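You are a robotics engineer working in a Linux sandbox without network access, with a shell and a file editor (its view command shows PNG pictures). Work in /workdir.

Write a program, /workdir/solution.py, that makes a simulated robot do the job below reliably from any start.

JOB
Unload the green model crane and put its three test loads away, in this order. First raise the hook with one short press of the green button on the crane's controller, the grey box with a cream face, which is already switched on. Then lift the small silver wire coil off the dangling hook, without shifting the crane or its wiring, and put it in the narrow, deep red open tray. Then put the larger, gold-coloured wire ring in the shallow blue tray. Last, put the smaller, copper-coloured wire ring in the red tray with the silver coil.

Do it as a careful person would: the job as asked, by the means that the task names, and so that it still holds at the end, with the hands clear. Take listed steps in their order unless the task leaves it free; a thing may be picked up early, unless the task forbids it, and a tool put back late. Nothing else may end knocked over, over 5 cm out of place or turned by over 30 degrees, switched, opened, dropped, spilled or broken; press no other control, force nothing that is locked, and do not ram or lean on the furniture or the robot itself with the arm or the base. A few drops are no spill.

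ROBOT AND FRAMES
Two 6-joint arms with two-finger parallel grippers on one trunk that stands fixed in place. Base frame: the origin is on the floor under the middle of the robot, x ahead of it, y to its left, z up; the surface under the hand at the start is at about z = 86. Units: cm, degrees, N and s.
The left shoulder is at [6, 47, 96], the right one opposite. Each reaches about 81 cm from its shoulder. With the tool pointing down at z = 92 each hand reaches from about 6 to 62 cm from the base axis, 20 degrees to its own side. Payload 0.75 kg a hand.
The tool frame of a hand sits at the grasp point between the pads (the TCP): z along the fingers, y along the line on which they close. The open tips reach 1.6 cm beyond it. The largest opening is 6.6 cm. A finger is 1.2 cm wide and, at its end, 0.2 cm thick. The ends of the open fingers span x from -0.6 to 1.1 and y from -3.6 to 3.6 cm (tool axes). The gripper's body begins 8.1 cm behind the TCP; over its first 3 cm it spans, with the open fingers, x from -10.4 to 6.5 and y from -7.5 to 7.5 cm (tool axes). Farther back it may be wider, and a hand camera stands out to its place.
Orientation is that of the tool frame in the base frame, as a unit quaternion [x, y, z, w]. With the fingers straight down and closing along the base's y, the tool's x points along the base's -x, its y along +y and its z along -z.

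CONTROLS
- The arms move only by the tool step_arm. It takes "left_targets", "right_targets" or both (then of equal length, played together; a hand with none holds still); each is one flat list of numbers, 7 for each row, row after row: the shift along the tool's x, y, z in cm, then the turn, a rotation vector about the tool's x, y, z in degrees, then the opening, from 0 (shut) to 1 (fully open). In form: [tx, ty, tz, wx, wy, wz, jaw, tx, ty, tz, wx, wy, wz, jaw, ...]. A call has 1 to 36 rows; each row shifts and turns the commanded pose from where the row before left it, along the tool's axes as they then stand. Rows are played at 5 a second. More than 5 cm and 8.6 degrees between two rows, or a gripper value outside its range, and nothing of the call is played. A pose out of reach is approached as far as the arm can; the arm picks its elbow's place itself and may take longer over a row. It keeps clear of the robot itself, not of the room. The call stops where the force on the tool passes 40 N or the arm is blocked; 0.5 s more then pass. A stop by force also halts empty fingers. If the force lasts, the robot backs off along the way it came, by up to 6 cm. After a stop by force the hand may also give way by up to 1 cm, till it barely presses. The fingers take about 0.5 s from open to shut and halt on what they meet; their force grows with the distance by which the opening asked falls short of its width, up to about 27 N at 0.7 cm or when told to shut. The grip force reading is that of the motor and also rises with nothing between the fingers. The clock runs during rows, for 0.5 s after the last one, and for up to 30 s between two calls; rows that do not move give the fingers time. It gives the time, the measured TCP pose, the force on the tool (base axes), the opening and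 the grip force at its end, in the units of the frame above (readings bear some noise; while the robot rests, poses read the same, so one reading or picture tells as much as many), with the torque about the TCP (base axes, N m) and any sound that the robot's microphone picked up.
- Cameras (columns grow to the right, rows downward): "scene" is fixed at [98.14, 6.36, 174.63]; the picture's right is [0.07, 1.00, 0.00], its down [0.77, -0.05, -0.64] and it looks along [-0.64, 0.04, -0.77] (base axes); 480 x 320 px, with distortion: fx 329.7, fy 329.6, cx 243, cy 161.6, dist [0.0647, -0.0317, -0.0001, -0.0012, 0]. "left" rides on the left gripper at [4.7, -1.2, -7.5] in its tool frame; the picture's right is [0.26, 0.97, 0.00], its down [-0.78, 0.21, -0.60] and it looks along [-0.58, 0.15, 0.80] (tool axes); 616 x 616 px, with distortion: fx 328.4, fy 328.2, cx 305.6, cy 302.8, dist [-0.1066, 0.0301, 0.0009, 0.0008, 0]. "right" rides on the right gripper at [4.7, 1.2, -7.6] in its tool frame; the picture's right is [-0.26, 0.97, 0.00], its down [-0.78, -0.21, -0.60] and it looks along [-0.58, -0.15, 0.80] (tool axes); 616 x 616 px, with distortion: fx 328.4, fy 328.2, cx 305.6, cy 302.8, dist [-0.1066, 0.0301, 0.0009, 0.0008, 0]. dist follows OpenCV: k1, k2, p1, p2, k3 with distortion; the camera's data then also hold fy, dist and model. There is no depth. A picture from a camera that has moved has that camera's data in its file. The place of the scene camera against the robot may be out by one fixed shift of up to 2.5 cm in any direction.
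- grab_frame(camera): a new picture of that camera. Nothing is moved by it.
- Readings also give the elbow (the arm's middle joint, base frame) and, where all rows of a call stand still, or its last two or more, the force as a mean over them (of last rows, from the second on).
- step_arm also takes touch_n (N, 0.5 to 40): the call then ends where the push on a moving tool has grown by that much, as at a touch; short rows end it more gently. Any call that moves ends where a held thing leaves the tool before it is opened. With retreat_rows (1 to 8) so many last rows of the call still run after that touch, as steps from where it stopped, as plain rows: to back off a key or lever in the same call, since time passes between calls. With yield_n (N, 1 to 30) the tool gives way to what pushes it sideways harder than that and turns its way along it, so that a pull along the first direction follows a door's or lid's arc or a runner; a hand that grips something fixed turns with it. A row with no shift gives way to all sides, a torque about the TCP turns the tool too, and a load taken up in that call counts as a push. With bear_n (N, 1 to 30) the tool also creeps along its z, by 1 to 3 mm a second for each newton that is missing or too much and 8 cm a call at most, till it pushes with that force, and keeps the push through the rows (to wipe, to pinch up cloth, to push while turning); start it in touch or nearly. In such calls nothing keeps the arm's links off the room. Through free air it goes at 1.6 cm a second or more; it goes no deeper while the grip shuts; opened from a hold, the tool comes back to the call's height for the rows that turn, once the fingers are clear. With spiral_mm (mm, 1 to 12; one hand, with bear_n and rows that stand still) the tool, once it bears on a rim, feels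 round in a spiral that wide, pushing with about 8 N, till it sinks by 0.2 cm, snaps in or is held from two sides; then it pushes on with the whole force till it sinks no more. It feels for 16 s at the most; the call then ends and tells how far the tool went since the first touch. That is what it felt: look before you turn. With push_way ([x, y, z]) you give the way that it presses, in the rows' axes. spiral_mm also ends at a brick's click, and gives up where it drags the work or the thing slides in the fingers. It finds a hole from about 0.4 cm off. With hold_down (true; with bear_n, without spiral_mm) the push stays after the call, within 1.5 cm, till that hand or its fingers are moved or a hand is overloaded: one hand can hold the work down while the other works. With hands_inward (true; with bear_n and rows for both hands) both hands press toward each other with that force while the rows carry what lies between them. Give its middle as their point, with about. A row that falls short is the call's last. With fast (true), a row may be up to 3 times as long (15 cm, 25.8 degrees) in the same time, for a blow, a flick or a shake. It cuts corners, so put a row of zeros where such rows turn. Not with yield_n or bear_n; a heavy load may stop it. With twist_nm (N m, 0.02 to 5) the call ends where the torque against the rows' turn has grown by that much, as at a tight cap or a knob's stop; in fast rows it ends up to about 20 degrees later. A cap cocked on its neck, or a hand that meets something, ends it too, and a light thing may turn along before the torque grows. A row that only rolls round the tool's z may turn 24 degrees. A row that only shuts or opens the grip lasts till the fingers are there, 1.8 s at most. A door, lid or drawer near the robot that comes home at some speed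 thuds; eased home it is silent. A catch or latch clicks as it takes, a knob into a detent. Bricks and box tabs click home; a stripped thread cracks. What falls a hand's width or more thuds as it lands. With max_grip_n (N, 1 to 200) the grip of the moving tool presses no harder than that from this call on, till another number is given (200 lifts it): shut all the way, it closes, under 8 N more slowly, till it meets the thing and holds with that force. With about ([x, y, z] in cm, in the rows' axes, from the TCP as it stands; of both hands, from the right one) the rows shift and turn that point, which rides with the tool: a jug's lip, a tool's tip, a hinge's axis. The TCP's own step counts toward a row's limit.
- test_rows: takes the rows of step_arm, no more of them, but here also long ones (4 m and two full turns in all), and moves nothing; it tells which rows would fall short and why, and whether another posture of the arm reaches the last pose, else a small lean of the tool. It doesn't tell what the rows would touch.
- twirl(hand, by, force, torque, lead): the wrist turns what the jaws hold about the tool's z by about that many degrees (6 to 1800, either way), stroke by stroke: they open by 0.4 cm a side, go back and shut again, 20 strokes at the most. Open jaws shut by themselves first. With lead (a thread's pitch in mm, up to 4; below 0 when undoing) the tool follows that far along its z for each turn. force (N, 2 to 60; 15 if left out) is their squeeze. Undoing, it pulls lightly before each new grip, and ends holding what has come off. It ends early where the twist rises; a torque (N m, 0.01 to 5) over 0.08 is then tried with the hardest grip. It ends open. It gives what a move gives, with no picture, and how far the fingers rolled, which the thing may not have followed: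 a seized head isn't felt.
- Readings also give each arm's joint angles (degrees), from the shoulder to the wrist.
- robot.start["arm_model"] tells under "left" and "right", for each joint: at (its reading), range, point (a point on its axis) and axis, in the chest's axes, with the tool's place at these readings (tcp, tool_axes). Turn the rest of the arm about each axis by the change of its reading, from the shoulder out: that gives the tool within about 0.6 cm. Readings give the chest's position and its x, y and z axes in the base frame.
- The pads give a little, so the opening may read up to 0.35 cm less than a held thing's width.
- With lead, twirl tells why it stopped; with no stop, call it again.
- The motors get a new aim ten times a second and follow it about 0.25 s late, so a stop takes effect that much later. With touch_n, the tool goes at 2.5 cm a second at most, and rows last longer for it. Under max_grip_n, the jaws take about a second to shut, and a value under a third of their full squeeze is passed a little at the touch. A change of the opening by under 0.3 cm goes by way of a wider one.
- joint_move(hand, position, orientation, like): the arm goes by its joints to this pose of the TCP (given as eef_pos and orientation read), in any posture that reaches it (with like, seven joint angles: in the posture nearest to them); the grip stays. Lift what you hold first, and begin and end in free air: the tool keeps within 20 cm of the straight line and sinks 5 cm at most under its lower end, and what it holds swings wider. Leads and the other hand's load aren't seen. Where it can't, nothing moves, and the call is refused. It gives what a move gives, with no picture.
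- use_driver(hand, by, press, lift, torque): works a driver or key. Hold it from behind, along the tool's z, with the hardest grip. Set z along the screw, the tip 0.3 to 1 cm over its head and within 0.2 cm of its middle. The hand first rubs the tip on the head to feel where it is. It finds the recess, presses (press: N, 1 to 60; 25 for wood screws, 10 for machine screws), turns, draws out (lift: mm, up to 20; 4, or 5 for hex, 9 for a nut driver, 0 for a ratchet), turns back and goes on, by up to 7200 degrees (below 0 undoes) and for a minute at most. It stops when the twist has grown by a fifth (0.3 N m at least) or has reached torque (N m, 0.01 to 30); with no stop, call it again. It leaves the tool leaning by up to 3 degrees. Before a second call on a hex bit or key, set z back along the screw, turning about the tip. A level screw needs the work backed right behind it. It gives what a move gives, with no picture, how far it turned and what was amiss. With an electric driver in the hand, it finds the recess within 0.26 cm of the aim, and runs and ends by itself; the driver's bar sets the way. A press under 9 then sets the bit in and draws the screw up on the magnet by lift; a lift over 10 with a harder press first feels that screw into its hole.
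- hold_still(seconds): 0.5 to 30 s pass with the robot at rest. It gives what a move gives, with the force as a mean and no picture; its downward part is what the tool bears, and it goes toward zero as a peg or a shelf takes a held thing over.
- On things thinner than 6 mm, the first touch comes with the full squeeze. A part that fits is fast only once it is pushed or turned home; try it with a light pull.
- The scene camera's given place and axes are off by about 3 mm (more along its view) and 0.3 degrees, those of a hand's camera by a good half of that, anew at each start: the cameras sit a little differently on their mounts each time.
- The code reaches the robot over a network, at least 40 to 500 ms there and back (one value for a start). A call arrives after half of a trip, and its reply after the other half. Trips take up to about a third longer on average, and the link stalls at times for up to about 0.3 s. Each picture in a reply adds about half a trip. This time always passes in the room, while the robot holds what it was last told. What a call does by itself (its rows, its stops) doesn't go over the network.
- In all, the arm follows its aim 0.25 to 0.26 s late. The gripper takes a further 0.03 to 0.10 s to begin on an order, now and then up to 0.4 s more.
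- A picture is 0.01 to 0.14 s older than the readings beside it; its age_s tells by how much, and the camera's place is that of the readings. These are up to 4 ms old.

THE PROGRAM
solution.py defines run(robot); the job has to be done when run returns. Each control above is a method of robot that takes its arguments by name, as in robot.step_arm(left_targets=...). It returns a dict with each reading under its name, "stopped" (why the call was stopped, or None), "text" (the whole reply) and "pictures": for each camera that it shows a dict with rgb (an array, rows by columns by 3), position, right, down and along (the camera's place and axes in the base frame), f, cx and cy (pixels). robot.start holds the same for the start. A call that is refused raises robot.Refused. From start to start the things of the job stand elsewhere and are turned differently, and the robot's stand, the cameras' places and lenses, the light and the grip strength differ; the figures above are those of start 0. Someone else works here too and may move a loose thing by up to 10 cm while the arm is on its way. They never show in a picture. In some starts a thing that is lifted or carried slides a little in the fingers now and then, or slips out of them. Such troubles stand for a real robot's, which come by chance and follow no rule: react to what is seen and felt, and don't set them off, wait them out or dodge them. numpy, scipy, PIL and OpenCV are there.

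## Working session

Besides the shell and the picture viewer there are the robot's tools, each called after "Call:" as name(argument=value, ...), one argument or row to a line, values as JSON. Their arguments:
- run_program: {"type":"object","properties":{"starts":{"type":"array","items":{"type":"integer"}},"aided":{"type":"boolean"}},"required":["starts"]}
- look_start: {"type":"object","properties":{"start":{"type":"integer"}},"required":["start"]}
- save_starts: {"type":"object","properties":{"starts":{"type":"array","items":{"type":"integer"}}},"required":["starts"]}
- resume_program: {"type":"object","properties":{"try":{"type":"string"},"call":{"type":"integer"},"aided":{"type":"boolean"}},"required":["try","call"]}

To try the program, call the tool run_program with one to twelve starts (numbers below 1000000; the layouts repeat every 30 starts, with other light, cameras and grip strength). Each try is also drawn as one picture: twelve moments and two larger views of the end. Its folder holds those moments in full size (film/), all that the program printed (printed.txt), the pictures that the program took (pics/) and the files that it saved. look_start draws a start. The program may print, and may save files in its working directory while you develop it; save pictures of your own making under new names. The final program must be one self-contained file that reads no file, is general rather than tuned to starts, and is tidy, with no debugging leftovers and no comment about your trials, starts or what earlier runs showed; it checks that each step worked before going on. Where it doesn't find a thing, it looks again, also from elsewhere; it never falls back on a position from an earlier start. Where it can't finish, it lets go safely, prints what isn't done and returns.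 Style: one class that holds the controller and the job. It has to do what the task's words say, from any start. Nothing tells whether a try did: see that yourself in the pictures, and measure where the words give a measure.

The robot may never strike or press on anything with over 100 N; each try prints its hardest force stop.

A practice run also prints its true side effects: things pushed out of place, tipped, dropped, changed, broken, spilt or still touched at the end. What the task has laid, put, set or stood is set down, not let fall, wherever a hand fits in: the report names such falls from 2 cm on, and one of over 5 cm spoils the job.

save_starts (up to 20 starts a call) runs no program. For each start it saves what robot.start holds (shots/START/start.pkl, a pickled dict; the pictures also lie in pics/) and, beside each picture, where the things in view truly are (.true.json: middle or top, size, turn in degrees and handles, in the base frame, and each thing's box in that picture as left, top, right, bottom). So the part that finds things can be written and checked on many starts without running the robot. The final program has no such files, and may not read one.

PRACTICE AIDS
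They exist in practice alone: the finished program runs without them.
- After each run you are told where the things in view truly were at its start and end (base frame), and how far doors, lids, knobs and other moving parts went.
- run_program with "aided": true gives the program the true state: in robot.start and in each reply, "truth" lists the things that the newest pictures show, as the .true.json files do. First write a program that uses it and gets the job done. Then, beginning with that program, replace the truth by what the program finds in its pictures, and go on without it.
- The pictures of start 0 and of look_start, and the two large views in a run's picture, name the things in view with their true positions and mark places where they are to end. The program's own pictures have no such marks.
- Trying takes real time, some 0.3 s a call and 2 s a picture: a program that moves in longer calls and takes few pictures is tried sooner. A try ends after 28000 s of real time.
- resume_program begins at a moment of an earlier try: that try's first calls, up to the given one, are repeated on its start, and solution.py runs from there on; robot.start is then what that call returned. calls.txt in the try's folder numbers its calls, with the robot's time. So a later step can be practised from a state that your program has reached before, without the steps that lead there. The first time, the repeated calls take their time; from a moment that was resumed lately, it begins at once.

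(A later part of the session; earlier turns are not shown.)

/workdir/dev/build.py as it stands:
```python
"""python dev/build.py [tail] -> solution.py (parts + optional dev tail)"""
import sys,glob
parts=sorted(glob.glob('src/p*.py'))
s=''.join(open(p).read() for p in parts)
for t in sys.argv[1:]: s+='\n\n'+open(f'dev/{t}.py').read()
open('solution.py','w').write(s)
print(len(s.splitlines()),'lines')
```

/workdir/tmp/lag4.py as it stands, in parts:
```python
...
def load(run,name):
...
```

Call:
run_program(
  starts=[170,171,172,173,174,175,176,177,178,179],
)

```text
start 170: the program ran to its end; ended at 242 s after 117 calls; force stops 0; side effects: none; picture: runs/031_start170/film.png
truly, at the start (base frame, cm): hook up button middle [49.2, 15.0, 90.3], slid to -0.0 (shut 0.0, open 0.3); small red tray middle [32.9, 8.4, 87.0], turned -3.0 degrees; brass wire coil middle [37.7, -22.0, 86.2], turned -90.0 degrees; blue load tray middle [27.9, -12.0, 86.4], turned 139.0 degrees; copper wire coil middle [42.7, -12.0, 86.2], turned -90.0 degrees; crane controller plug middle [50.3, 69.0, 90.3], turned -90.0 degrees; blue shop towel middle [32.3, 61.3, 86.1]; crane controller cord middle [46.7, 50.1, 87.0]; soldering iron rest middle [62.1, 54.0, 88.3], turned -90.0 degrees; soldering iron middle [62.6, 54.0, 89.7], turned 180.0 degrees; solder reel middle [68.0, 66.0, 87.4], turned -90.0 degrees; crane boom middle [62.0, -10.4, 95.2], turned to -0.0 degrees (shut 0.0, open 360.0); connector box middle [55.2, -5.9, 88.0], turned -85.0 degrees; steel rule middle [57.3, -16.7, 86.0], turned -77.0 degrees; model crane middle [61.4, -12.0, 89.8], turned -90.0 degrees; control cable middle [51.7, 2.3, 86.3]
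truly, at the end (base frame, cm): hook up button middle [49.2, 15.0, 90.3], slid to -0.0 (shut 0.0, open 0.3); solder coil middle [33.1, 8.0, 86.6], turned -129.0 degrees; small red tray middle [32.9, 8.4, 87.0], turned -3.0 degrees; brass wire coil middle [27.8, -11.9, 86.6], turned -82.0 degrees; blue load tray middle [27.9, -12.0, 86.4], turned 139.0 degrees; crane controller cord middle [46.7, 50.1, 87.0]; swing left button middle [49.2, 22.4, 90.3], slid to -0.0 (shut 0.0, open 0.3); blue shop towel middle [32.3, 61.3, 86.1]; swing right button middle [49.2, 19.4, 90.3], slid to -0.0 (shut 0.0, open 0.3); crane power switch middle [52.9, 22.1, 90.3], turned to 12.0 degrees (shut -12.0, open 12.0); hoist line middle [57.3, -5.4, 98.0], slid to -1.64 (shut -4.4, open 6.9); steel rule middle [57.3, -16.7, 86.0], turned -77.0 degrees; crane hook middle [57.3, -5.4, 95.4], turned to -2.1 degrees (shut -100.0, open 100.0); practice circuit board middle [56.8, 37.0, 86.5], turned -90.0 degrees; connector box middle [55.2, -5.9, 88.0], turned -85.0 degrees; crane boom middle [62.0, -10.4, 95.2], turned to 0.0 degrees (shut 0.0, open 360.0)
truly, parts that move: hook up button slides from 0 (shut) to 3 (open) mm: -0 at the start, -0 to -0 on the way, -0 at the end; crane boom turns from 0 (shut) to 360 (open) degrees: -0 at the start, -0 to -0 on the way, 0 at the end; swing left button slides from 0 (shut) to 3 (open) mm: -0 at the start, -0 to -0 on the way, -0 at the end; swing right button slides from 0 (shut) to 3 (open) mm: -0 at the start, -0 to -0 on the way, -0 at the end; crane power switch turns from -12 (shut) to 12 (open) degrees: 12 at the start, 12 to 12 on the way, 12 at the end; hook down button slides from 0 (shut) to 3 (open) mm: -0 at the start, -0 to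 -0 on the way, -0 at the end; speed dial turns from -60 (shut) to 60 (open) degrees: -0 at the start, -0 to -0 on the way, -0 at the end; hoist line slides from -44 (shut) to 69 (open) mm: 0 at the start, -16.4 to 0 on the way, -16.4 at the end
Done: raise the hook
Done: put the silver load in the red tray
Done: put the gold load in the blue tray
Done: put the copper load in the red tray

start 171: the program ran to its end; ended at 255 s after 113 calls; force stops 0; side effects: none; picture: runs/031_start171/film.png
truly, at the start (base frame, cm): hook up button middle [54.2, 15.0, 90.3], slid to -0.0 (shut 0.0, open 0.3); solder coil middle [62.3, -5.5, 91.7], turned -118.0 degrees; small red tray middle [48.3, -4.8, 87.0], turned 127.0 degrees; brass wire coil middle [42.7, -22.0, 86.2], turned -90.0 degrees; blue load tray middle [32.7, -5.4, 86.4], turned 15.0 degrees; copper wire coil middle [47.7, -12.0, 86.2], turned -90.0 degrees; blue shop towel middle [37.3, 61.3, 86.1]; crane controller plug middle [55.3, 69.0, 90.3], turned -90.0 degrees; crane controller cord middle [51.7, 50.1, 87.0]; hoist line middle [62.3, -5.5, 96.3], slid to 0.0 (shut -4.4, open 6.9); crane hook middle [62.3, -5.5, 93.7], turned to -0.0 degrees (shut -100.0, open 100.0); connector box middle [60.2, -5.9, 88.0], turned -85.0 degrees; steel rule middle [62.3, -16.7, 86.0], turned -77.0 degrees; control cable middle [56.7, 2.3, 86.3]; crane boom middle [67.0, -10.4, 95.2], turned to -0.0 degrees (shut 0.0, open 360.0); driver board middle [62.2, -3.1, 87.0], turned -90.0 degrees
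truly, at the end (base frame, cm): hook up button middle [54.2, 15.0, 90.3], slid to -0.0 (shut 0.0, open 0.3); solder coil middle [48.0, -5.1, 86.6], turned -98.0 degrees; small red tray middle [48.3, -4.8, 87.0], turned 127.0 degrees; brass wire coil middle [32.3, -5.6, 86.6], turned -48.0 degrees; blue load tray middle [32.7, -5.4, 86.4], turned 15.0 degrees; crane controller cord middle [51.7, 50.1, 87.0]; swing left button middle [54.2, 22.4, 90.3], slid to -0.0 (shut 0.0, open 0.3); swing right button middle [54.2, 19.4, 90.3], slid to -0.0 (shut 0.0, open 0.3); crane power switch middle [57.9, 22.1, 90.3], turned to 12.0 degrees (shut -12.0, open 12.0); steel rule middle [62.3, -16.7, 86.0], turned -77.0 degrees; hoist line middle [62.4, -5.5, 97.9], slid to -1.6 (shut -4.4, open 6.9); practice circuit board middle [61.8, 37.0, 86.5], turned -90.0 degrees; crane hook middle [62.3, -5.5, 95.3], turned to 4.6 degrees (shut -100.0, open 100.0); crane controller middle [55.8, 17.2, 88.0], turned -90.0 degrees; connector box middle [60.2, -5.9, 88.0], turned -85.0 degrees; hook down button middle [54.2, 12.0, 90.3], slid to -0.0 (shut 0.0, open 0.3)
truly, parts that move: hook up button slides from 0 (shut) to 3 (open) mm: -0 at the start, -0 to -0 on the way, -0 at the end; hoist line slides from -44 (shut) to 69 (open) mm: 0 at the start, -16 to 0 on the way, -16 at the end; crane hook turns from -100 (shut) to 100 (open) degrees: -0 at the start, -0.5 to 4.6 on the way, 4.6 at the end; crane boom turns from 0 (shut) to 360 (open) degrees: -0 at the start, -0 to -0 on the way, 0 at the end; swing left button slides from 0 (shut) to 3 (open) mm: -0 at the start, -0 to -0 on the way, -0 at the end; swing right button slides from 0 (shut) to 3 (open) mm: -0 at the start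, -0 to -0 on the way, -0 at the end; crane power switch turns from -12 (shut) to 12 (open) degrees: 12 at the start, 12 to 12 on the way, 12 at the end; hook down button slides from 0 (shut) to 3 (open) mm: -0 at the start, -0 to -0 on the way, -0 at the end
Done: raise the hook
Done: put the silver load in the red tray
Done: put the gold load in the blue tray
Done: put the copper load in the red tray

start 172: the program ran to its end; ended at 265 s after 114 calls; force stops 0; side effects: none; picture: runs/031_start172/film.png
truly, at the start (base frame, cm): hook up button middle [54.2, 15.0, 90.3], slid to -0.0 (shut 0.0, open 0.3); solder coil middle [62.3, -5.5, 91.7], turned -118.0 degrees; small red tray middle [32.4, -1.5, 87.0], turned 159.0 degrees; brass wire coil middle [42.7, -22.0, 86.2], turned -90.0 degrees; blue load tray middle [31.4, -19.3, 86.4], turned -77.0 degrees; copper wire coil middle [47.7, -12.0, 86.2], turned -90.0 degrees; blue shop towel middle [37.3, 61.3, 86.1]; crane controller plug middle [55.3, 69.0, 90.3], turned -90.0 degrees; crane controller cord middle [51.7, 50.1, 87.0]; hoist line middle [62.3, -5.5, 96.3], slid to 0.0 (shut -4.4, open 6.9); crane hook middle [62.3, -5.5, 93.7], turned to -0.0 degrees (shut -100.0, open 100.0); connector box middle [60.2, -5.9, 88.0], turned -85.0 degrees; control cable middle [56.7, 2.3, 86.3]; steel rule middle [62.3, -16.7, 86.0], turned -77.0 degrees; crane boom middle [67.0, -10.4, 95.2], turned to -0.0 degrees (shut 0.0, open 360.0); soldering iron rest middle [67.1, 54.0, 88.3], turned -90.0 degrees
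truly, at the end (base frame, cm): hook up button middle [54.2, 15.0, 90.3], slid to -0.0 (shut 0.0, open 0.3); solder coil middle [32.4, -1.9, 86.6], turned -144.0 degrees; small red tray middle [32.4, -1.5, 87.0], turned 159.0 degrees; brass wire coil middle [31.4, -19.1, 86.6], turned -112.0 degrees; blue load tray middle [31.4, -19.3, 86.4], turned -77.0 degrees; copper wire coil middle [32.4, -1.7, 86.9], turned 20.0 degrees; crane controller cord middle [51.7, 50.1, 87.0]; blue shop towel middle [37.3, 61.3, 86.1]; swing left button middle [54.2, 22.4, 90.3], slid to -0.0 (shut 0.0, open 0.3); swing right button middle [54.2, 19.4, 90.3], slid to -0.0 (shut 0.0, open 0.3); crane power switch middle [57.9, 22.1, 90.3], turned to 12.0 degrees (shut -12.0, open 12.0); steel rule middle [62.3, -16.7, 86.0], turned -77.0 degrees; hoist line middle [62.3, -5.5, 98.0], slid to -1.7 (shut -4.4, open 6.9); crane controller middle [55.8, 17.2, 88.0], turned -90.0 degrees; crane hook middle [62.4, -5.5, 95.4], turned to -1.4 degrees (shut -100.0, open 100.0); connector box middle [60.2, -5.9, 88.0], turned -85.0 degrees
truly, parts that move: hook up button slides from 0 (shut) to 3 (open) mm: -0 at the start, -0 to -0 on the way, -0 at the end; hoist line slides from -44 (shut) to 69 (open) mm: 0 at the start, -17 to 0 on the way, -17 at the end; crane hook turns from -100 (shut) to 100 (open) degrees: -0 at the start, -1.4 to -0 on the way, -1.4 at the end; crane boom turns from 0 (shut) to 360 (open) degrees: -0 at the start, -0 to -0 on the way, -0 at the end; swing left button slides from 0 (shut) to 3 (open) mm: -0 at the start, -0 to -0 on the way, -0 at the end; swing right button slides from 0 (shut) to 3 (open) mm: -0 at the start, -0 to -0 on the way, -0 at the end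; crane power switch turns from -12 (shut) to 12 (open) degrees: 12 at the start, 12 to 12 on the way, 12 at the end; hook down button slides from 0 (shut) to 3 (open) mm: -0 at the start, -0 to -0 on the way, -0 at the end
Done: raise the hook
Done: put the silver load in the red tray
Done: put the gold load in the blue tray
Done: put the copper load in the red tray

start 173: the program ran to its end; ended at 274 s after 117 calls; force stops 0; side effects: none; picture: runs/031_start173/film.png
truly, at the start (base frame, cm): hook up button middle [49.2, 15.0, 90.3], slid to -0.0 (shut 0.0, open 0.3); solder coil middle [57.3, -5.5, 91.7], turned -118.0 degrees; small red tray middle [32.0, -2.9, 87.0], turned 0.0 degrees; brass wire coil middle [37.7, -22.0, 86.2], turned -90.0 degrees; blue load tray middle [44.2, -6.4, 86.4], turned -31.0 degrees; copper wire coil middle [42.7, -12.0, 86.2], turned -90.0 degrees; crane controller plug middle [50.3, 69.0, 90.3], turned -90.0 degrees; blue shop towel middle [32.3, 61.3, 86.1]; crane controller cord middle [46.7, 50.1, 87.0]; hoist line middle [57.3, -5.5, 96.3], slid to 0.0 (shut -4.4, open 6.9); crane hook middle [57.3, -5.5, 93.7], turned to -0.0 degrees (shut -100.0, open 100.0); soldering iron rest middle [62.1, 54.0, 88.3], turned -90.0 degrees; crane boom middle [62.0, -10.4, 95.2], turned to -0.0 degrees (shut 0.0, open 360.0); connector box middle [55.2, -5.9, 88.0], turned -85.0 degrees; soldering iron middle [62.6, 54.0, 89.7], turned 180.0 degrees; solder reel middle [68.0, 66.0, 87.4], turned -90.0 degrees
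truly, at the end (base frame, cm): hook up button middle [49.2, 15.0, 90.3], slid to -0.0 (shut 0.0, open 0.3); solder coil middle [32.0, -3.0, 86.6], turned -140.0 degrees; small red tray middle [32.0, -2.9, 87.0], turned 0.0 degrees; brass wire coil middle [43.9, -6.4, 86.6], turned -81.0 degrees; blue load tray middle [44.2, -6.4, 86.4], turned -31.0 degrees; copper wire coil middle [31.8, -2.8, 86.9], turned -138.0 degrees; crane controller cord middle [46.7, 50.1, 87.0]; swing left button middle [49.2, 22.4, 90.3], slid to -0.0 (shut 0.0, open 0.3); swing right button middle [49.2, 19.4, 90.3], slid to -0.0 (shut 0.0, open 0.3); crane power switch middle [52.9, 22.1, 90.3], turned to 12.0 degrees (shut -12.0, open 12.0); steel rule middle [57.3, -16.7, 86.0], turned -77.0 degrees; hoist line middle [57.3, -5.4, 97.9], slid to -1.63 (shut -4.4, open 6.9); crane hook middle [57.3, -5.4, 95.4], turned to 2.0 degrees (shut -100.0, open 100.0); connector box middle [55.2, -5.9, 88.0], turned -85.0 degrees; crane controller middle [50.8, 17.2, 88.0], turned -90.0 degrees; crane boom middle [62.0, -10.4, 95.2], turned to 0.0 degrees (shut 0.0, open 360.0)
truly, parts that move: hook up button slides from 0 (shut) to 3 (open) mm: -0 at the start, -0 to -0 on the way, -0 at the end; hoist line slides from -44 (shut) to 69 (open) mm: 0 at the start, -16.3 to 0 on the way, -16.3 at the end; crane hook turns from -100 (shut) to 100 (open) degrees: -0 at the start, -0.1 to 2 on the way, 2 at the end; crane boom turns from 0 (shut) to 360 (open) degrees: -0 at the start, -0 to -0 on the way, 0 at the end; swing left button slides from 0 (shut) to 3 (open) mm: -0 at the start, -0 to -0 on the way, -0 at the end; swing right button slides from 0 (shut) to 3 (open) mm: -0 at the start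, -0 to -0 on the way, -0 at the end; crane power switch turns from -12 (shut) to 12 (open) degrees: 12 at the start, 12 to 12 on the way, 12 at the end; hook down button slides from 0 (shut) to 3 (open) mm: -0 at the start, -0 to -0 on the way, -0 at the end
Done: raise the hook
Done: put the silver load in the red tray
Done: put the gold load in the blue tray
Done: put the copper load in the red tray

start 174: the program ran to its end; ended at 170 s after 76 calls; force stops 0; side effects: none; picture: runs/031_start174/film.png
truly, at the start (base frame, cm): hook up button middle [49.2, 20.0, 90.3], slid to -0.0 (shut 0.0, open 0.3); solder coil middle [57.3, -0.5, 91.7], turned -118.0 degrees; small red tray middle [31.6, 14.1, 87.0], turned 134.0 degrees; brass wire coil middle [37.7, -17.0, 86.2], turned -90.0 degrees; blue load tray middle [35.9, -12.8, 86.4], turned -175.0 degrees; copper wire coil middle [42.7, -7.0, 86.2], turned -90.0 degrees; hook down button middle [49.2, 17.0, 90.3], slid to -0.0 (shut 0.0, open 0.3); hoist line middle [57.3, -0.5, 96.3], slid to 0.0 (shut -4.4, open 6.9); swing right button middle [49.2, 24.4, 90.3], slid to -0.0 (shut 0.0, open 0.3); speed dial middle [52.7, 17.5, 90.7], turned to -0.0 degrees (shut -60.0, open 60.0); crane hook middle [57.3, -0.5, 93.7], turned to -0.0 degrees (shut -100.0, open 100.0); steel rule middle [57.3, -11.7, 86.0], turned -77.0 degrees; swing left button middle [49.2, 27.4, 90.3], slid to -0.0 (shut 0.0, open 0.3); connector box middle [55.2, -0.9, 88.0], turned -85.0 degrees; crane controller middle [50.8, 22.2, 88.0], turned -90.0 degrees; control cable middle [51.7, 7.3, 86.3]
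truly, at the end (base frame, cm): hook up button middle [49.2, 20.0, 90.3], slid to -0.0 (shut 0.0, open 0.3); solder coil middle [62.0, 2.1, 86.2], turned -31.0 degrees; small red tray middle [31.6, 14.1, 87.0], turned 134.0 degrees; brass wire coil middle [37.7, -17.0, 86.2], turned -90.0 degrees; blue load tray middle [35.9, -12.8, 86.4], turned -175.0 degrees; copper wire coil middle [42.7, -7.0, 86.2], turned -90.0 degrees; swing left button middle [49.2, 27.4, 90.3], slid to -0.0 (shut 0.0, open 0.3); swing right button middle [49.2, 24.4, 90.3], slid to -0.0 (shut 0.0, open 0.3); crane power switch middle [52.9, 27.1, 90.3], turned to 12.0 degrees (shut -12.0, open 12.0); crane controller cord middle [46.7, 55.1, 87.0]; crane controller middle [50.8, 22.2, 88.0], turned -90.0 degrees; hook down button middle [49.2, 17.0, 90.3], slid to -0.0 (shut 0.0, open 0.3); speed dial middle [52.7, 17.5, 90.7], turned to -0.0 degrees (shut -60.0, open 60.0); cell tester middle [51.5, -44.5, 87.1], turned -90.0 degrees; steel rule middle [57.3, -11.7, 86.0], turned -77.0 degrees; big flat screwdriver middle [63.0, -24.8, 87.5], turned 63.0 degrees
truly, parts that move: hook up button slides from 0 (shut) to 3 (open) mm: -0 at the start, -0 to -0 on the way, -0 at the end; hook down button slides from 0 (shut) to 3 (open) mm: -0 at the start, -0 to -0 on the way, -0 at the end; hoist line slides from -44 (shut) to 69 (open) mm: 0 at the start, -16.8 to 0 on the way, -16.8 at the end; swing right button slides from 0 (shut) to 3 (open) mm: -0 at the start, -0 to -0 on the way, -0 at the end; speed dial turns from -60 (shut) to 60 (open) degrees: -0 at the start, -0 to -0 on the way, -0 at the end; crane hook turns from -100 (shut) to 100 (open) degrees: -0 at the start, -0 to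 5.8 on the way, 4.4 at the end; swing left button slides from 0 (shut) to 3 (open) mm: -0 at the start, -0 to -0 on the way, -0 at the end; crane power switch turns from -12 (shut) to 12 (open) degrees: 12 at the start, 12 to 12 on the way, 12 at the end
Done: raise the hook
Stopping: the coil does not come off the hook. Not done: put the silver load in the red tray; put the gold load in the blue tray; put the copper load in the red tray

start 175: the program ran to its end; ended at 237 s after 114 calls; force stops 0; side effects: none; picture: runs/031_start175/film.png
truly, at the start (base frame, cm): hook up button middle [54.2, 15.0, 90.3], slid to -0.0 (shut 0.0, open 0.3); solder coil middle [62.3, -5.5, 91.7], turned -118.0 degrees; small red tray middle [36.6, 0.0, 87.0], turned -110.0 degrees; brass wire coil middle [42.7, -22.0, 86.2], turned -90.0 degrees; blue load tray middle [33.5, -22.2, 86.4], turned -33.0 degrees; copper wire coil middle [47.7, -12.0, 86.2], turned -90.0 degrees; blue shop towel middle [37.3, 61.3, 86.1]; crane controller plug middle [55.3, 69.0, 90.3], turned -90.0 degrees; crane controller cord middle [51.7, 50.1, 87.0]; hoist line middle [62.3, -5.5, 96.3], slid to 0.0 (shut -4.4, open 6.9); crane hook middle [62.3, -5.5, 93.7], turned to -0.0 degrees (shut -100.0, open 100.0); connector box middle [60.2, -5.9, 88.0], turned -85.0 degrees; steel rule middle [62.3, -16.7, 86.0], turned -77.0 degrees; control cable middle [56.7, 2.3, 86.3]; crane boom middle [67.0, -10.4, 95.2], turned to -0.0 degrees (shut 0.0, open 360.0); soldering iron rest middle [67.1, 54.0, 88.3], turned -90.0 degrees
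truly, at the end (base frame, cm): hook up button middle [54.2, 15.0, 90.3], slid to -0.0 (shut 0.0, open 0.3); solder coil middle [36.1, -0.1, 86.6], turned -152.0 degrees; small red tray middle [36.6, 0.0, 87.0], turned -110.0 degrees; brass wire coil middle [33.2, -22.2, 86.6], turned -74.0 degrees; blue load tray middle [33.5, -22.2, 86.4], turned -33.0 degrees; copper wire coil middle [36.5, 0.0, 86.9], turned -71.0 degrees; crane controller cord middle [51.7, 50.1, 87.0]; blue shop towel middle [37.3, 61.3, 86.1]; swing left button middle [54.2, 22.4, 90.3], slid to -0.0 (shut 0.0, open 0.3); swing right button middle [54.2, 19.4, 90.3], slid to -0.0 (shut 0.0, open 0.3); crane power switch middle [57.9, 22.1, 90.3], turned to 12.0 degrees (shut -12.0, open 12.0); steel rule middle [62.3, -16.7, 86.0], turned -77.0 degrees; practice circuit board middle [61.8, 37.0, 86.5], turned -90.0 degrees; hoist line middle [62.3, -5.4, 97.9], slid to -1.6 (shut -4.4, open 6.9); crane controller middle [55.8, 17.2, 88.0], turned -90.0 degrees; crane hook middle [62.3, -5.4, 95.3], turned to -5.7 degrees (shut -100.0, open 100.0)
truly, parts that move: hook up button slides from 0 (shut) to 3 (open) mm: -0 at the start, -0 to -0 on the way, -0 at the end; hoist line slides from -44 (shut) to 69 (open) mm: 0 at the start, -19.5 to 0 on the way, -16 at the end; crane hook turns from -100 (shut) to 100 (open) degrees: -0 at the start, -5.7 to 1.6 on the way, -5.7 at the end; crane boom turns from 0 (shut) to 360 (open) degrees: -0 at the start, -0 to -0 on the way, 0 at the end; swing left button slides from 0 (shut) to 3 (open) mm: -0 at the start, -0 to -0 on the way, -0 at the end; swing right button slides from 0 (shut) to 3 (open) mm: -0 at the start, -0 to -0 on the way, -0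 at the end; crane power switch turns from -12 (shut) to 12 (open) degrees: 12 at the start, 12 to 12 on the way, 12 at the end; hook down button slides from 0 (shut) to 3 (open) mm: -0 at the start, -0 to -0 on the way, -0 at the end
Done: raise the hook
Done: put the silver load in the red tray
Done: put the gold load in the blue tray
Done: put the copper load in the red tray

start 176: the program ran to its end; ended at 261 s after 116 calls; force stops 0; side effects: none; picture: runs/031_start176/film.png
truly, at the start (base frame, cm): hook up button middle [54.2, 15.0, 90.3], slid to -0.0 (shut 0.0, open 0.3); solder coil middle [62.3, -5.5, 91.7], turned -118.0 degrees; small red tray middle [40.9, 1.7, 87.0], turned -137.0 degrees; brass wire coil middle [42.7, -22.0, 86.2], turned -90.0 degrees; blue load tray middle [32.1, -14.2, 86.4], turned 23.0 degrees; copper wire coil middle [47.7, -12.0, 86.2], turned -90.0 degrees; blue shop towel middle [37.3, 61.3, 86.1]; crane controller plug middle [55.3, 69.0, 90.3], turned -90.0 degrees; crane controller cord middle [51.7, 50.1, 87.0]; hoist line middle [62.3, -5.5, 96.3], slid to 0.0 (shut -4.4, open 6.9); crane hook middle [62.3, -5.5, 93.7], turned to -0.0 degrees (shut -100.0, open 100.0); connector box middle [60.2, -5.9, 88.0], turned -85.0 degrees; control cable middle [56.7, 2.3, 86.3]; steel rule middle [62.3, -16.7, 86.0], turned -77.0 degrees; crane boom middle [67.0, -10.4, 95.2], turned to -0.0 degrees (shut 0.0, open 360.0); driver board middle [62.2, -3.1, 87.0], turned -90.0 degrees
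truly, at the end (base frame, cm): hook up button middle [54.2, 15.0, 90.3], slid to -0.0 (shut 0.0, open 0.3); solder coil middle [41.2, 1.6, 86.6], turned -98.0 degrees; small red tray middle [40.9, 1.7, 87.0], turned -137.0 degrees; brass wire coil middle [32.0, -14.5, 86.6], turned -36.0 degrees; blue load tray middle [32.1, -14.2, 86.4], turned 23.0 degrees; crane controller cord middle [51.7, 50.1, 87.0]; blue shop towel middle [37.3, 61.3, 86.1]; swing left button middle [54.2, 22.4, 90.3], slid to -0.0 (shut 0.0, open 0.3); swing right button middle [54.2, 19.4, 90.3], slid to -0.0 (shut 0.0, open 0.3); crane power switch middle [57.9, 22.1, 90.3], turned to 12.0 degrees (shut -12.0, open 12.0); practice circuit board middle [61.8, 37.0, 86.5], turned -90.0 degrees; steel rule middle [62.3, -16.7, 86.0], turned -77.0 degrees; hoist line middle [62.4, -5.5, 97.9], slid to -1.61 (shut -4.4, open 6.9); crane controller middle [55.8, 17.2, 88.0], turned -90.0 degrees; crane hook middle [62.3, -5.4, 95.3], turned to 2.4 degrees (shut -100.0, open 100.0); connector box middle [60.2, -5.9, 88.0], turned -85.0 degrees
truly, parts that move: hook up button slides from 0 (shut) to 3 (open) mm: -0 at the start, -0 to -0 on the way, -0 at the end; hoist line slides from -44 (shut) to 69 (open) mm: 0 at the start, -16.1 to 0 on the way, -16.1 at the end; crane hook turns from -100 (shut) to 100 (open) degrees: -0 at the start, -0 to 2.4 on the way, 2.4 at the end; crane boom turns from 0 (shut) to 360 (open) degrees: -0 at the start, -0 to -0 on the way, 0 at the end; swing left button slides from 0 (shut) to 3 (open) mm: -0 at the start, -0 to -0 on the way, -0 at the end; swing right button slides from 0 (shut) to 3 (open) mm: -0 at the start, -0 to -0 on the way, -0 at the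 end; crane power switch turns from -12 (shut) to 12 (open) degrees: 12 at the start, 12 to 12 on the way, 12 at the end; hook down button slides from 0 (shut) to 3 (open) mm: -0 at the start, -0 to -0 on the way, -0 at the end
Done: raise the hook
Done: put the silver load in the red tray
Done: put the gold load in the blue tray
Done: put the copper load in the red tray

start 177: the program ran to its end; ended at 232 s after 111 calls; force stops 0; side effects: none; picture: runs/031_start177/film.png
truly, at the start (base frame, cm): hook up button middle [59.2, 10.0, 90.3], slid to -0.0 (shut 0.0, open 0.3); solder coil middle [67.3, -10.5, 91.7], turned -118.0 degrees; small red tray middle [43.9, -0.3, 87.0], turned -173.0 degrees; brass wire coil middle [47.7, -27.0, 86.2], turned -90.0 degrees; blue load tray middle [42.5, -19.1, 86.4], turned -115.0 degrees; copper wire coil middle [52.7, -17.0, 86.2], turned -90.0 degrees; blue shop towel middle [42.3, 56.3, 86.1]; crane controller plug middle [60.3, 64.0, 90.3], turned -90.0 degrees; crane controller cord middle [56.7, 45.1, 87.0]; hoist line middle [67.3, -10.5, 96.3], slid to 0.0 (shut -4.4, open 6.9); crane hook middle [67.3, -10.5, 93.7], turned to -0.0 degrees (shut -100.0, open 100.0); connector box middle [65.2, -10.9, 88.0], turned -85.0 degrees; steel rule middle [67.3, -21.7, 86.0], turned -77.0 degrees; control cable middle [61.7, -2.7, 86.3]; crane boom middle [72.0, -15.4, 95.2], turned to -0.0 degrees (shut 0.0, open 360.0); driver board middle [67.2, -8.1, 87.0], turned -90.0 degrees
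truly, at the end (base frame, cm): hook up button middle [59.2, 10.0, 90.3], slid to -0.0 (shut 0.0, open 0.3); solder coil middle [44.0, -0.6, 86.6], turned -128.0 degrees; small red tray middle [43.9, -0.3, 87.0], turned -173.0 degrees; brass wire coil middle [42.5, -19.0, 86.6], turned -152.0 degrees; blue load tray middle [42.5, -19.1, 86.4], turned -115.0 degrees; copper wire coil middle [44.0, 0.2, 86.8], turned -125.0 degrees; crane controller cord middle [56.7, 45.1, 87.0]; swing left button middle [59.2, 17.4, 90.3], slid to -0.0 (shut 0.0, open 0.3); hoist line middle [67.4, -10.5, 98.0], slid to -1.64 (shut -4.4, open 6.9); crane hook middle [67.3, -10.5, 95.4], turned to 3.9 degrees (shut -100.0, open 100.0); connector box middle [65.2, -10.9, 88.0], turned -85.0 degrees; swing right button middle [59.2, 14.4, 90.3], slid to -0.0 (shut 0.0, open 0.3); steel rule middle [67.3, -21.7, 86.0], turned -77.0 degrees; control cable middle [61.7, -2.7, 86.3]; crane power switch middle [62.9, 17.1, 90.3], turned to 12.0 degrees (shut -12.0, open 12.0); crane boom middle [72.0, -15.4, 95.2], turned to 0.0 degrees (shut 0.0, open 360.0)
truly, parts that move: hook up button slides from 0 (shut) to 3 (open) mm: -0 at the start, -0 to -0 on the way, -0 at the end; hoist line slides from -44 (shut) to 69 (open) mm: 0 at the start, -16.4 to 0 on the way, -16.4 at the end; crane hook turns from -100 (shut) to 100 (open) degrees: -0 at the start, -0.7 to 3.9 on the way, 3.9 at the end; crane boom turns from 0 (shut) to 360 (open) degrees: -0 at the start, -0 to -0 on the way, 0 at the end; swing left button slides from 0 (shut) to 3 (open) mm: -0 at the start, -0 to -0 on the way, -0 at the end; swing right button slides from 0 (shut) to 3 (open) mm: -0 at the start, -0 to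 -0 on the way, -0 at the end; crane power switch turns from -12 (shut) to 12 (open) degrees: 12 at the start, 12 to 12 on the way, 12 at the end; hook down button slides from 0 (shut) to 3 (open) mm: -0 at the start, -0 to -0 on the way, -0 at the end
Done: raise the hook
Done: put the silver load in the red tray
Done: put the gold load in the blue tray
Done: put the copper load in the red tray

start 178: the program ran to its end; ended at 236 s after 116 calls; force stops 0; side effects: none; picture: runs/031_start178/film.png
truly, at the start (base frame, cm): hook up button middle [49.2, 15.0, 90.3], slid to -0.0 (shut 0.0, open 0.3); solder coil middle [57.3, -5.5, 91.7], turned -118.0 degrees; small red tray middle [30.4, 5.9, 87.0], turned -141.0 degrees; brass wire coil middle [37.7, -22.0, 86.2], turned -90.0 degrees; blue load tray middle [45.2, -4.6, 86.4], turned 150.0 degrees; copper wire coil middle [42.7, -12.0, 86.2], turned -90.0 degrees; crane controller plug middle [50.3, 69.0, 90.3], turned -90.0 degrees; blue shop towel middle [32.3, 61.3, 86.1]; crane controller cord middle [46.7, 50.1, 87.0]; hoist line middle [57.3, -5.5, 96.3], slid to 0.0 (shut -4.4, open 6.9); crane hook middle [57.3, -5.5, 93.7], turned to -0.0 degrees (shut -100.0, open 100.0); connector box middle [55.2, -5.9, 88.0], turned -85.0 degrees; steel rule middle [57.3, -16.7, 86.0], turned -77.0 degrees; crane boom middle [62.0, -10.4, 95.2], turned to -0.0 degrees (shut 0.0, open 360.0); control cable middle [51.7, 2.3, 86.3]; model crane middle [61.4, -12.0, 89.8], turned -90.0 degrees
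truly, at the end (base frame, cm): hook up button middle [49.2, 15.0, 90.3], slid to -0.0 (shut 0.0, open 0.3); solder coil middle [30.6, 5.8, 86.6], turned -104.0 degrees; small red tray middle [30.4, 6.0, 87.0], turned -141.0 degrees; brass wire coil middle [45.0, -4.6, 86.6], turned -81.0 degrees; blue load tray middle [45.2, -4.6, 86.4], turned 150.0 degrees; crane controller cord middle [46.7, 50.1, 87.0]; swing left button middle [49.2, 22.4, 90.3], slid to -0.0 (shut 0.0, open 0.3); swing right button middle [49.2, 19.4, 90.3], slid to -0.0 (shut 0.0, open 0.3); blue shop towel middle [32.3, 61.3, 86.1]; crane power switch middle [52.9, 22.1, 90.3], turned to 12.0 degrees (shut -12.0, open 12.0); steel rule middle [57.3, -16.7, 86.0], turned -77.0 degrees; hoist line middle [57.3, -5.4, 97.9], slid to -1.6 (shut -4.4, open 6.9); practice circuit board middle [56.8, 37.0, 86.5], turned -90.0 degrees; crane hook middle [57.3, -5.4, 95.3], turned to 2.0 degrees (shut -100.0, open 100.0); connector box middle [55.2, -5.9, 88.0], turned -85.0 degrees; crane controller middle [50.8, 17.2, 88.0], turned -90.0 degrees
truly, parts that move: hook up button slides from 0 (shut) to 3 (open) mm: -0 at the start, -0 to -0 on the way, -0 at the end; hoist line slides from -44 (shut) to 69 (open) mm: 0 at the start, -16 to 0 on the way, -16 at the end; crane hook turns from -100 (shut) to 100 (open) degrees: -0 at the start, -1.3 to 2 on the way, 2 at the end; crane boom turns from 0 (shut) to 360 (open) degrees: -0 at the start, -0 to -0 on the way, 0 at the end; swing left button slides from 0 (shut) to 3 (open) mm: -0 at the start, -0 to -0 on the way, -0 at the end; swing right button slides from 0 (shut) to 3 (open) mm: -0 at the start, -0 to -0 on the way, -0 at the end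; crane power switch turns from -12 (shut) to 12 (open) degrees: 12 at the start, 12 to 12 on the way, 12 at the end; hook down button slides from 0 (shut) to 3 (open) mm: -0 at the start, -0 to -0 on the way, -0 at the end
Done: raise the hook
Done: put the silver load in the red tray
Done: put the gold load in the blue tray
Done: put the copper load in the red tray

start 179: the program ran to its end; ended at 262 s after 120 calls; force stops 0; side effects: none; picture: runs/031_start179/film.png
truly, at the start (base frame, cm): hook up button middle [54.2, 15.0, 90.3], slid to -0.0 (shut 0.0, open 0.3); solder coil middle [62.3, -5.5, 91.7], turned -118.0 degrees; small red tray middle [52.4, -8.0, 87.0], turned 125.0 degrees; brass wire coil middle [42.7, -22.0, 86.2], turned -90.0 degrees; blue load tray middle [37.3, -13.3, 86.4], turned 83.0 degrees; copper wire coil middle [47.7, -12.0, 86.2], turned -90.0 degrees; blue shop towel middle [37.3, 61.3, 86.1]; crane controller plug middle [55.3, 69.0, 90.3], turned -90.0 degrees; crane controller cord middle [51.7, 50.1, 87.0]; hoist line middle [62.3, -5.5, 96.3], slid to 0.0 (shut -4.4, open 6.9); crane hook middle [62.3, -5.5, 93.7], turned to -0.0 degrees (shut -100.0, open 100.0); connector box middle [60.2, -5.9, 88.0], turned -85.0 degrees; steel rule middle [62.3, -16.7, 86.0], turned -77.0 degrees; control cable middle [56.7, 2.3, 86.3]; soldering iron rest middle [67.1, 54.0, 88.3], turned -90.0 degrees; crane boom middle [67.0, -10.4, 95.2], turned to -0.0 degrees (shut 0.0, open 360.0)
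truly, at the end (base frame, cm): hook up button middle [54.2, 15.0, 90.3], slid to -0.0 (shut 0.0, open 0.3); solder coil middle [52.1, -8.4, 86.6], turned -98.0 degrees; small red tray middle [52.4, -8.0, 87.0], turned 125.0 degrees; brass wire coil middle [37.2, -13.2, 86.6], turned -130.0 degrees; blue load tray middle [37.3, -13.3, 86.4], turned 83.0 degrees; crane controller cord middle [51.7, 50.1, 87.0]; blue shop towel middle [37.3, 61.3, 86.1]; swing left button middle [54.2, 22.4, 90.3], slid to -0.0 (shut 0.0, open 0.3); swing right button middle [54.2, 19.4, 90.3], slid to -0.0 (shut 0.0, open 0.3); crane power switch middle [57.9, 22.1, 90.3], turned to 12.0 degrees (shut -12.0, open 12.0); practice circuit board middle [61.8, 37.0, 86.5], turned -90.0 degrees; crane controller middle [55.8, 17.2, 88.0], turned -90.0 degrees; steel rule middle [62.3, -16.7, 86.0], turned -77.0 degrees; hoist line middle [62.3, -5.4, 97.9], slid to -1.63 (shut -4.4, open 6.9); crane hook middle [62.3, -5.4, 95.3], turned to 3.4 degrees (shut -100.0, open 100.0); connector box middle [60.2, -5.9, 88.0], turned -85.0 degrees
truly, parts that move: hook up button slides from 0 (shut) to 3 (open) mm: -0 at the start, -0 to -0 on the way, -0 at the end; hoist line slides from -44 (shut) to 69 (open) mm: 0 at the start, -18.6 to 0 on the way, -16.3 at the end; crane hook turns from -100 (shut) to 100 (open) degrees: -0 at the start, -0.6 to 25.8 on the way, 3.4 at the end; crane boom turns from 0 (shut) to 360 (open) degrees: -0 at the start, -0 to -0 on the way, 0 at the end; swing left button slides from 0 (shut) to 3 (open) mm: -0 at the start, -0 to -0 on the way, -0 at the end; swing right button slides from 0 (shut) to 3 (open) mm: -0 at the start, -0 to -0 on the way, -0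 at the end; crane power switch turns from -12 (shut) to 12 (open) degrees: 12 at the start, 12 to 12 on the way, 12 at the end; hook down button slides from 0 (shut) to 3 (open) mm: -0 at the start, -0 to -0 on the way, -0 at the end
Done: raise the hook
Done: put the silver load in the red tray
Done: put the gold load in the blue tray
Done: put the copper load in the red tray
```

```bash
cd /workdir; ls runs/031_start174/pics/*.png | tail -12; tail -28 runs/031_start174/calls.txt | tr '\n' ';'; python - <<'E'
import glob,cv2,numpy as np
P=sorted(glob.glob('runs/031_start174/pics/*.png'))[-6:]
ims=[]
for p in P:
    im=cv2.resize(cv2.imread(p),(440,440));cv2.putText(im,p.split('/')[-1],(3,16),0,0.6,(255,0,0),2);ims.append(im)
cv2.imwrite('tmp/v.png',np.vstack([np.hstack(ims[:3]),np.hstack(ims[3:])]))
E
grep -n "def track_block" -A32 src/p3_find.py
```

```text
runs/031_start174/pics/038_right.png
runs/031_start174/pics/040_right.png
runs/031_start174/pics/043_right.png
runs/031_start174/pics/047_left.png
runs/031_start174/pics/049_left.png
runs/031_start174/pics/053_left.png
runs/031_start174/pics/060_right.png
runs/031_start174/pics/064_left.png
runs/031_start174/pics/066_right.png
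runs/031_start174/pics/077_left.png
runs/031_start174/pics/084_left.png
runs/031_start174/pics/090_left.png
49 98.0 s step_arm;50 98.2 s grab_frame;51 101.2 s step_arm;52 101.4 s grab_frame;53 103.8 s step_arm;54 106.3 s step_arm;55 108.9 s step_arm;56 111.4 s step_arm;57 115.8 s step_arm;58 118.6 s step_arm;59 120.2 s step_arm;60 120.4 s grab_frame;61 125.6 s step_arm;62 130.0 s step_arm;63 132.8 s step_arm;64 134.3 s step_arm;65 134.6 s grab_frame;66 139.8 s step_arm;67 144.2 s step_arm;68 147.0 s step_arm;69 148.5 s step_arm;70 148.8 s grab_frame;71 153.8 s step_arm;72 155.3 s step_arm;73 156.7 s step_arm;74 159.5 s step_arm;75 164.6 s step_arm;76 169.8 s step_arm;184:    def track_block(self, view, rest):
185-        """Where one view sees the hook block, on the upright plane through its resting place."""
186-        origin, places = view.camera[0], []
187-        toward = level(heading_of(rest - origin))
188-        for ray, angle in self.green_blobs(view):
189-            distance = (rest - origin) @ toward / max(ray @ toward, 1e-3)
190-            offset = origin + distance * ray - rest
191-            if (abs(angle * distance / BLOCK_RADIUS - 1) < 0.4 and np.linalg.norm(offset[:2]) < 2.5
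192-                    and -1.5 < offset[2] < 4.5):
193-                places.append((np.linalg.norm(offset * [1, 1, 0.3]), rest + offset))
194-        return min(places, key=lambda item: item[0], default=(0, None))[1]
195-
196-    def coil_heading(self, views, block):
197-        """The heading toward which the hook opens, square to the coil; None if no coil hangs there."""
198-        inks = [np.minimum(self.tint(view, "dark"), 0.75) for view in views]
199-
200-        def ink(points):
201-            """The darkness that nearly all views agree on, which clutter behind can't fake."""
202-            values = [np.where(self.seen(view, points), self.sample(image, self.pixels(view, points)), 1)
203-                      for view, image in zip(views, inks)]
204-            return np.sort(values, axis=0)[:2].mean(0)
205-        headings = np.arange(0, 180, 3)
206-        across, up = (level(np.arange(0, 360, 10)) * (LOADS["silver"] - 0.15)).T[:2, :, None]
207-        ring = block + across * level(headings + 90)[:, None] + (up - COIL_BELOW_BLOCK) * UP
208-        fit = np.minimum(ink(ring), 0.4).mean(1)
209-        if fit.max() - np.median(fit) < 0.11:
210-            return None
211-        weights = np.maximum(fit - 0.85 * fit.max() - 0.15 * fit.min(), 0)
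212-        heading = heading_of(weights @ level(2 * headings)) / 2
213-        shank = [ink(block + HOOK_SHANK[:, :1] * level(heading + turn) + HOOK_SHANK[:, 1:] * UP).mean()
214-                 for turn in (0, 180)]
215-        return wrap(heading + 180 * np.argmax(shank))
216-
```

View /workdir/tmp/v.png

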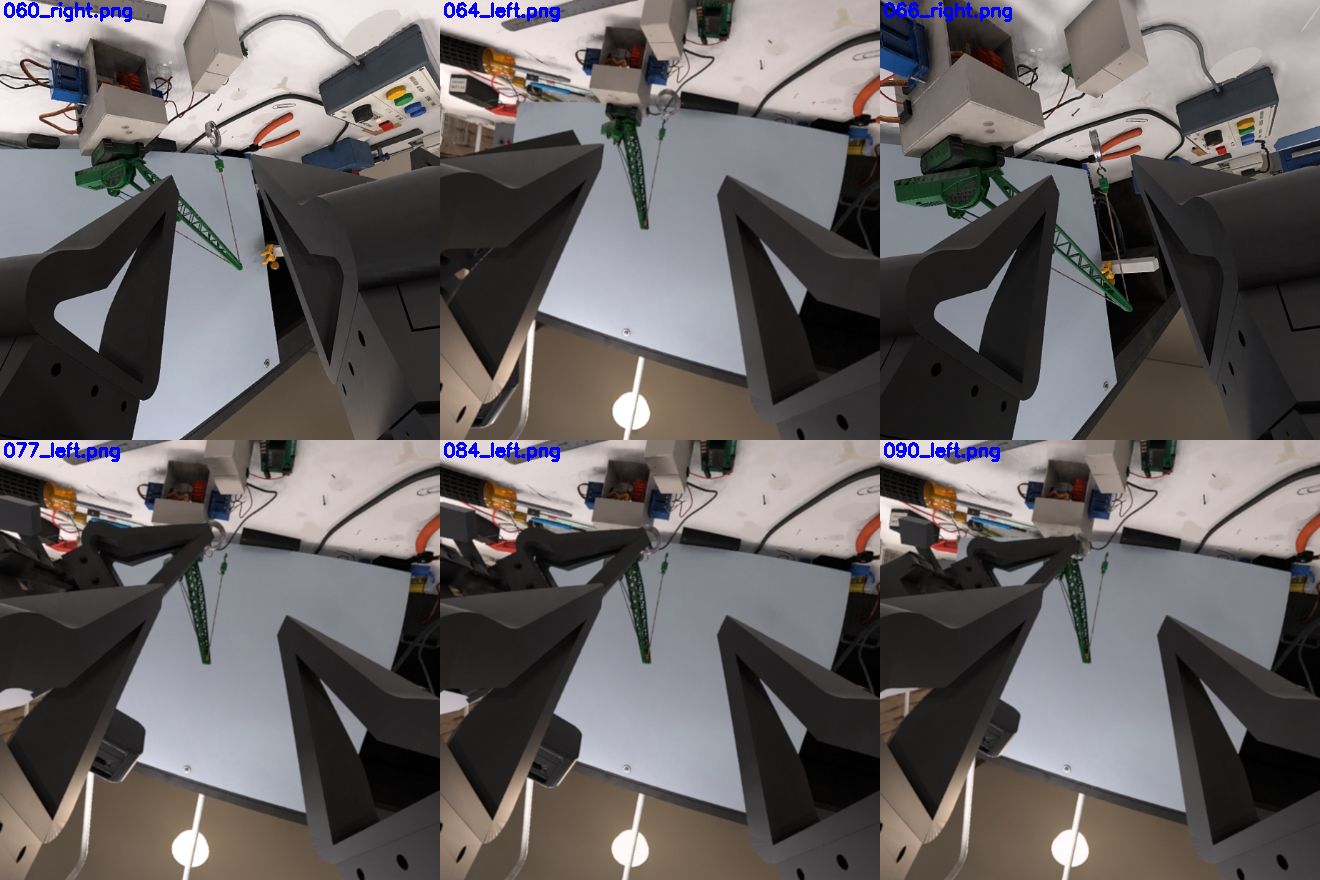

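```bash
cd /workdir; python dev/build.py rec ex8; python - <<'E'
import json,glob,numpy as np
np.set_printoptions(suppress=True,precision=3)
for n in ('064','077','084','090'):
    j=json.load(open(f'runs/031_start174/pics/{n}_left.json')); print(n,{k:j[k] for k in j if k in('position','along','age_s')})
E
grep -n "def look" -A34 src/p2_map.py; grep -n "def visit" -A22 src/p4_plan.py
```

```text
1498 lines
064 {'position': [37.88, 3.2, 100.02], 'along': [0.9549, -0.2623, 0.1389], 'age_s': 0.02}
077 {'position': [37.88, 3.08, 100.35], 'along': [0.9547, -0.2602, 0.1441], 'age_s': 0.031}
084 {'position': [37.87, 3.07, 100.4], 'along': [0.9548, -0.2598, 0.1445], 'age_s': 0.035}
090 {'position': [37.9, 3.07, 100.4], 'along': [0.9548, -0.2596, 0.1451], 'age_s': 0.02}
84:    def look(self, arm):
85-        """Take a picture, add it to the map and return it as a view with its true pose."""
86-        rgb = self.robot.grab_frame(camera=arm.name)["pictures"][arm.name]["rgb"]
87-        q = self.joints(arm)
88-        view = SimpleNamespace(arm=arm, q=q, reading=self.reading(arm), width=self.width(arm),
89-                               basis=self.error_basis(arm, q), error=self.error_at(arm, q))
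90-        self.place_view(view)
91-        view.free = self.free_mask(arm).astype(np.uint8)
92-        if self.held and arm is self.right:
93-            outline = cv2.convexHull(self.project(arm, arm.mount, self.load_points()).astype(np.int32))
94-            cv2.polylines(cv2.fillConvexPoly(view.free, outline, 0), [outline], True, 0, 20)
95-        plain = rgb[view.free > 0]
96-        white = np.median(plain[plain.min(1) >= np.percentile(plain.min(1), 75)], axis=0)
97-        view.colour = rgb.astype(np.float32) / white.astype(np.float32)
98-        still = cv2.erode(view.free, np.ones((11, 11))) & self.other_arm_mask(view)
99-        sift = cv2.SIFT_create(900, contrastThreshold=0.012, enable_precise_upscale=True)
100-        spots, looks = sift.detectAndCompute(cv2.cvtColor(rgb, cv2.COLOR_RGB2GRAY), still)
101-        view.spots = self.undistort(arm, [s.pt for s in spots]) if spots else np.zeros((0, 3))
102-        view.looks = np.sqrt(looks / looks.sum(1)[:, None]) if spots else np.zeros((0, 128))
103-        self.add_view(view)
104-        return view
105-
106-    # ---------------------------------------------------------------- map
107-
108-    def add_view(self, view):
109-        """Match a new view with the most alike ones and adjust the map."""
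110-        def unlikeness(other):
111-            distance, angle = apart(other.camera, view.camera)
112-            return distance + angle / 3
113-        view.number = self.views[-1].number + 1 if self.views else 0
114-        self.views = [other for other in self.views if unlikeness(other) > 1.5]
115-        if len(self.views) > 36:
116-            del self.views[12 + np.argmin([len(other.spots) for other in self.views[12:-6]])]
117-        for other in sorted(self.views, key=unlikeness)[:9]:
118-            if min(len(view.spots), len(other.spots)) < 10:
105:    def visit(self, arm, poses):
106-        """Look from the first of the poses that is within reach and clear; None if there is none."""
107-        points = self.obstacles(arm)
108-        for pose in sorted(poses, key=lambda pose: max(self.stretch(arm, pose), 1)):
109-            if self.clearance(pose, arm.opening, points) > 2 and self.reaches(arm, pose):
110-                route = self.route(arm, pose)
111-                if route:
112-                    self.glide(arm, *route, speed=3.0)
113-                    return self.look(arm)
114-        return None
115-
116-    def plan_grasp(self, name):
117-        """The pose and the opening with which the fingers straddle a load that lies flat.
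118-
119-        The fingers keep off the load's eye, or else close squarely on it. An upright hand
120-        grips best: a tilted one reaches the wire only with a corner of each fingertip.
121-        """
122-        arm, place, options = self.right, self.things[name], []
123-        middle = np.r_[place[:2], BENCH]
124-        points, bearing = self.obstacles(arm), self.bearing(arm, middle)
125-        for heading, (pitch, inset), play in product(
126-                range(-120, 121, 8), ((90, 0.49), (78, 0.32), (66, 0.12), (54, 0.03)), (1.4, 0.7)):
127-            eye = abs(wrap(2 * (bearing + heading + 90 - place[2]))) / 2
```

Call:
run_program(
  starts=[174],
)

```text
start 174: the program ran to its end; ended at 259 s after 116 calls; force stops 0; side effects: none; picture: runs/032_start174/film.png
truly, at the start (base frame, cm): hook up button middle [49.2, 20.0, 90.3], slid to -0.0 (shut 0.0, open 0.3); solder coil middle [57.3, -0.5, 91.7], turned -118.0 degrees; small red tray middle [31.6, 14.1, 87.0], turned 134.0 degrees; brass wire coil middle [37.7, -17.0, 86.2], turned -90.0 degrees; blue load tray middle [35.9, -12.8, 86.4], turned -175.0 degrees; copper wire coil middle [42.7, -7.0, 86.2], turned -90.0 degrees; hook down button middle [49.2, 17.0, 90.3], slid to -0.0 (shut 0.0, open 0.3); hoist line middle [57.3, -0.5, 96.3], slid to 0.0 (shut -4.4, open 6.9); swing right button middle [49.2, 24.4, 90.3], slid to -0.0 (shut 0.0, open 0.3); speed dial middle [52.7, 17.5, 90.7], turned to -0.0 degrees (shut -60.0, open 60.0); crane hook middle [57.3, -0.5, 93.7], turned to -0.0 degrees (shut -100.0, open 100.0); steel rule middle [57.3, -11.7, 86.0], turned -77.0 degrees; swing left button middle [49.2, 27.4, 90.3], slid to -0.0 (shut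 0.0, open 0.3); connector box middle [55.2, -0.9, 88.0], turned -85.0 degrees; crane controller middle [50.8, 22.2, 88.0], turned -90.0 degrees; control cable middle [51.7, 7.3, 86.3]
truly, at the end (base frame, cm): hook up button middle [49.2, 20.0, 90.3], slid to -0.0 (shut 0.0, open 0.3); solder coil middle [32.3, 14.4, 86.6], turned -162.0 degrees; small red tray middle [31.6, 14.1, 87.0], turned 134.0 degrees; brass wire coil middle [36.0, -12.6, 86.6], turned 133.0 degrees; blue load tray middle [35.9, -12.8, 86.4], turned -175.0 degrees; copper wire coil middle [32.2, 14.4, 86.9], turned -2.0 degrees; swing left button middle [49.2, 27.4, 90.3], slid to -0.0 (shut 0.0, open 0.3); swing right button middle [49.2, 24.4, 90.3], slid to -0.0 (shut 0.0, open 0.3); crane power switch middle [52.9, 27.1, 90.3], turned to 12.0 degrees (shut -12.0, open 12.0); crane controller cord middle [46.7, 55.1, 87.0]; crane controller middle [50.8, 22.2, 88.0], turned -90.0 degrees; hook down button middle [49.2, 17.0, 90.3], slid to -0.0 (shut 0.0, open 0.3); speed dial middle [52.7, 17.5, 90.7], turned to -0.0 degrees (shut -60.0, open 60.0); cell tester middle [51.5, -44.5, 87.1], turned -90.0 degrees; steel rule middle [57.3, -11.7, 86.0], turned -77.0 degrees; big flat screwdriver middle [63.0, -24.8, 87.5], turned 63.0 degrees
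truly, parts that move: hook up button slides from 0 (shut) to 3 (open) mm: -0 at the start, -0 to -0 on the way, -0 at the end; hook down button slides from 0 (shut) to 3 (open) mm: -0 at the start, -0 to -0 on the way, -0 at the end; hoist line slides from -44 (shut) to 69 (open) mm: 0 at the start, -16.7 to 0 on the way, -16.7 at the end; swing right button slides from 0 (shut) to 3 (open) mm: -0 at the start, -0 to -0 on the way, -0 at the end; speed dial turns from -60 (shut) to 60 (open) degrees: -0 at the start, -0 to -0 on the way, -0 at the end; crane hook turns from -100 (shut) to 100 (open) degrees: -0 at the start, -0 to 5.5 on the way, 5.5 at the end; swing left button slides from 0 (shut) to 3 (open) mm: -0 at the start, -0 to -0 on the way, -0 at the end; crane power switch turns from -12 (shut) to 12 (open) degrees: 12 at the start, 12 to 12 on the way, 12 at the end
```

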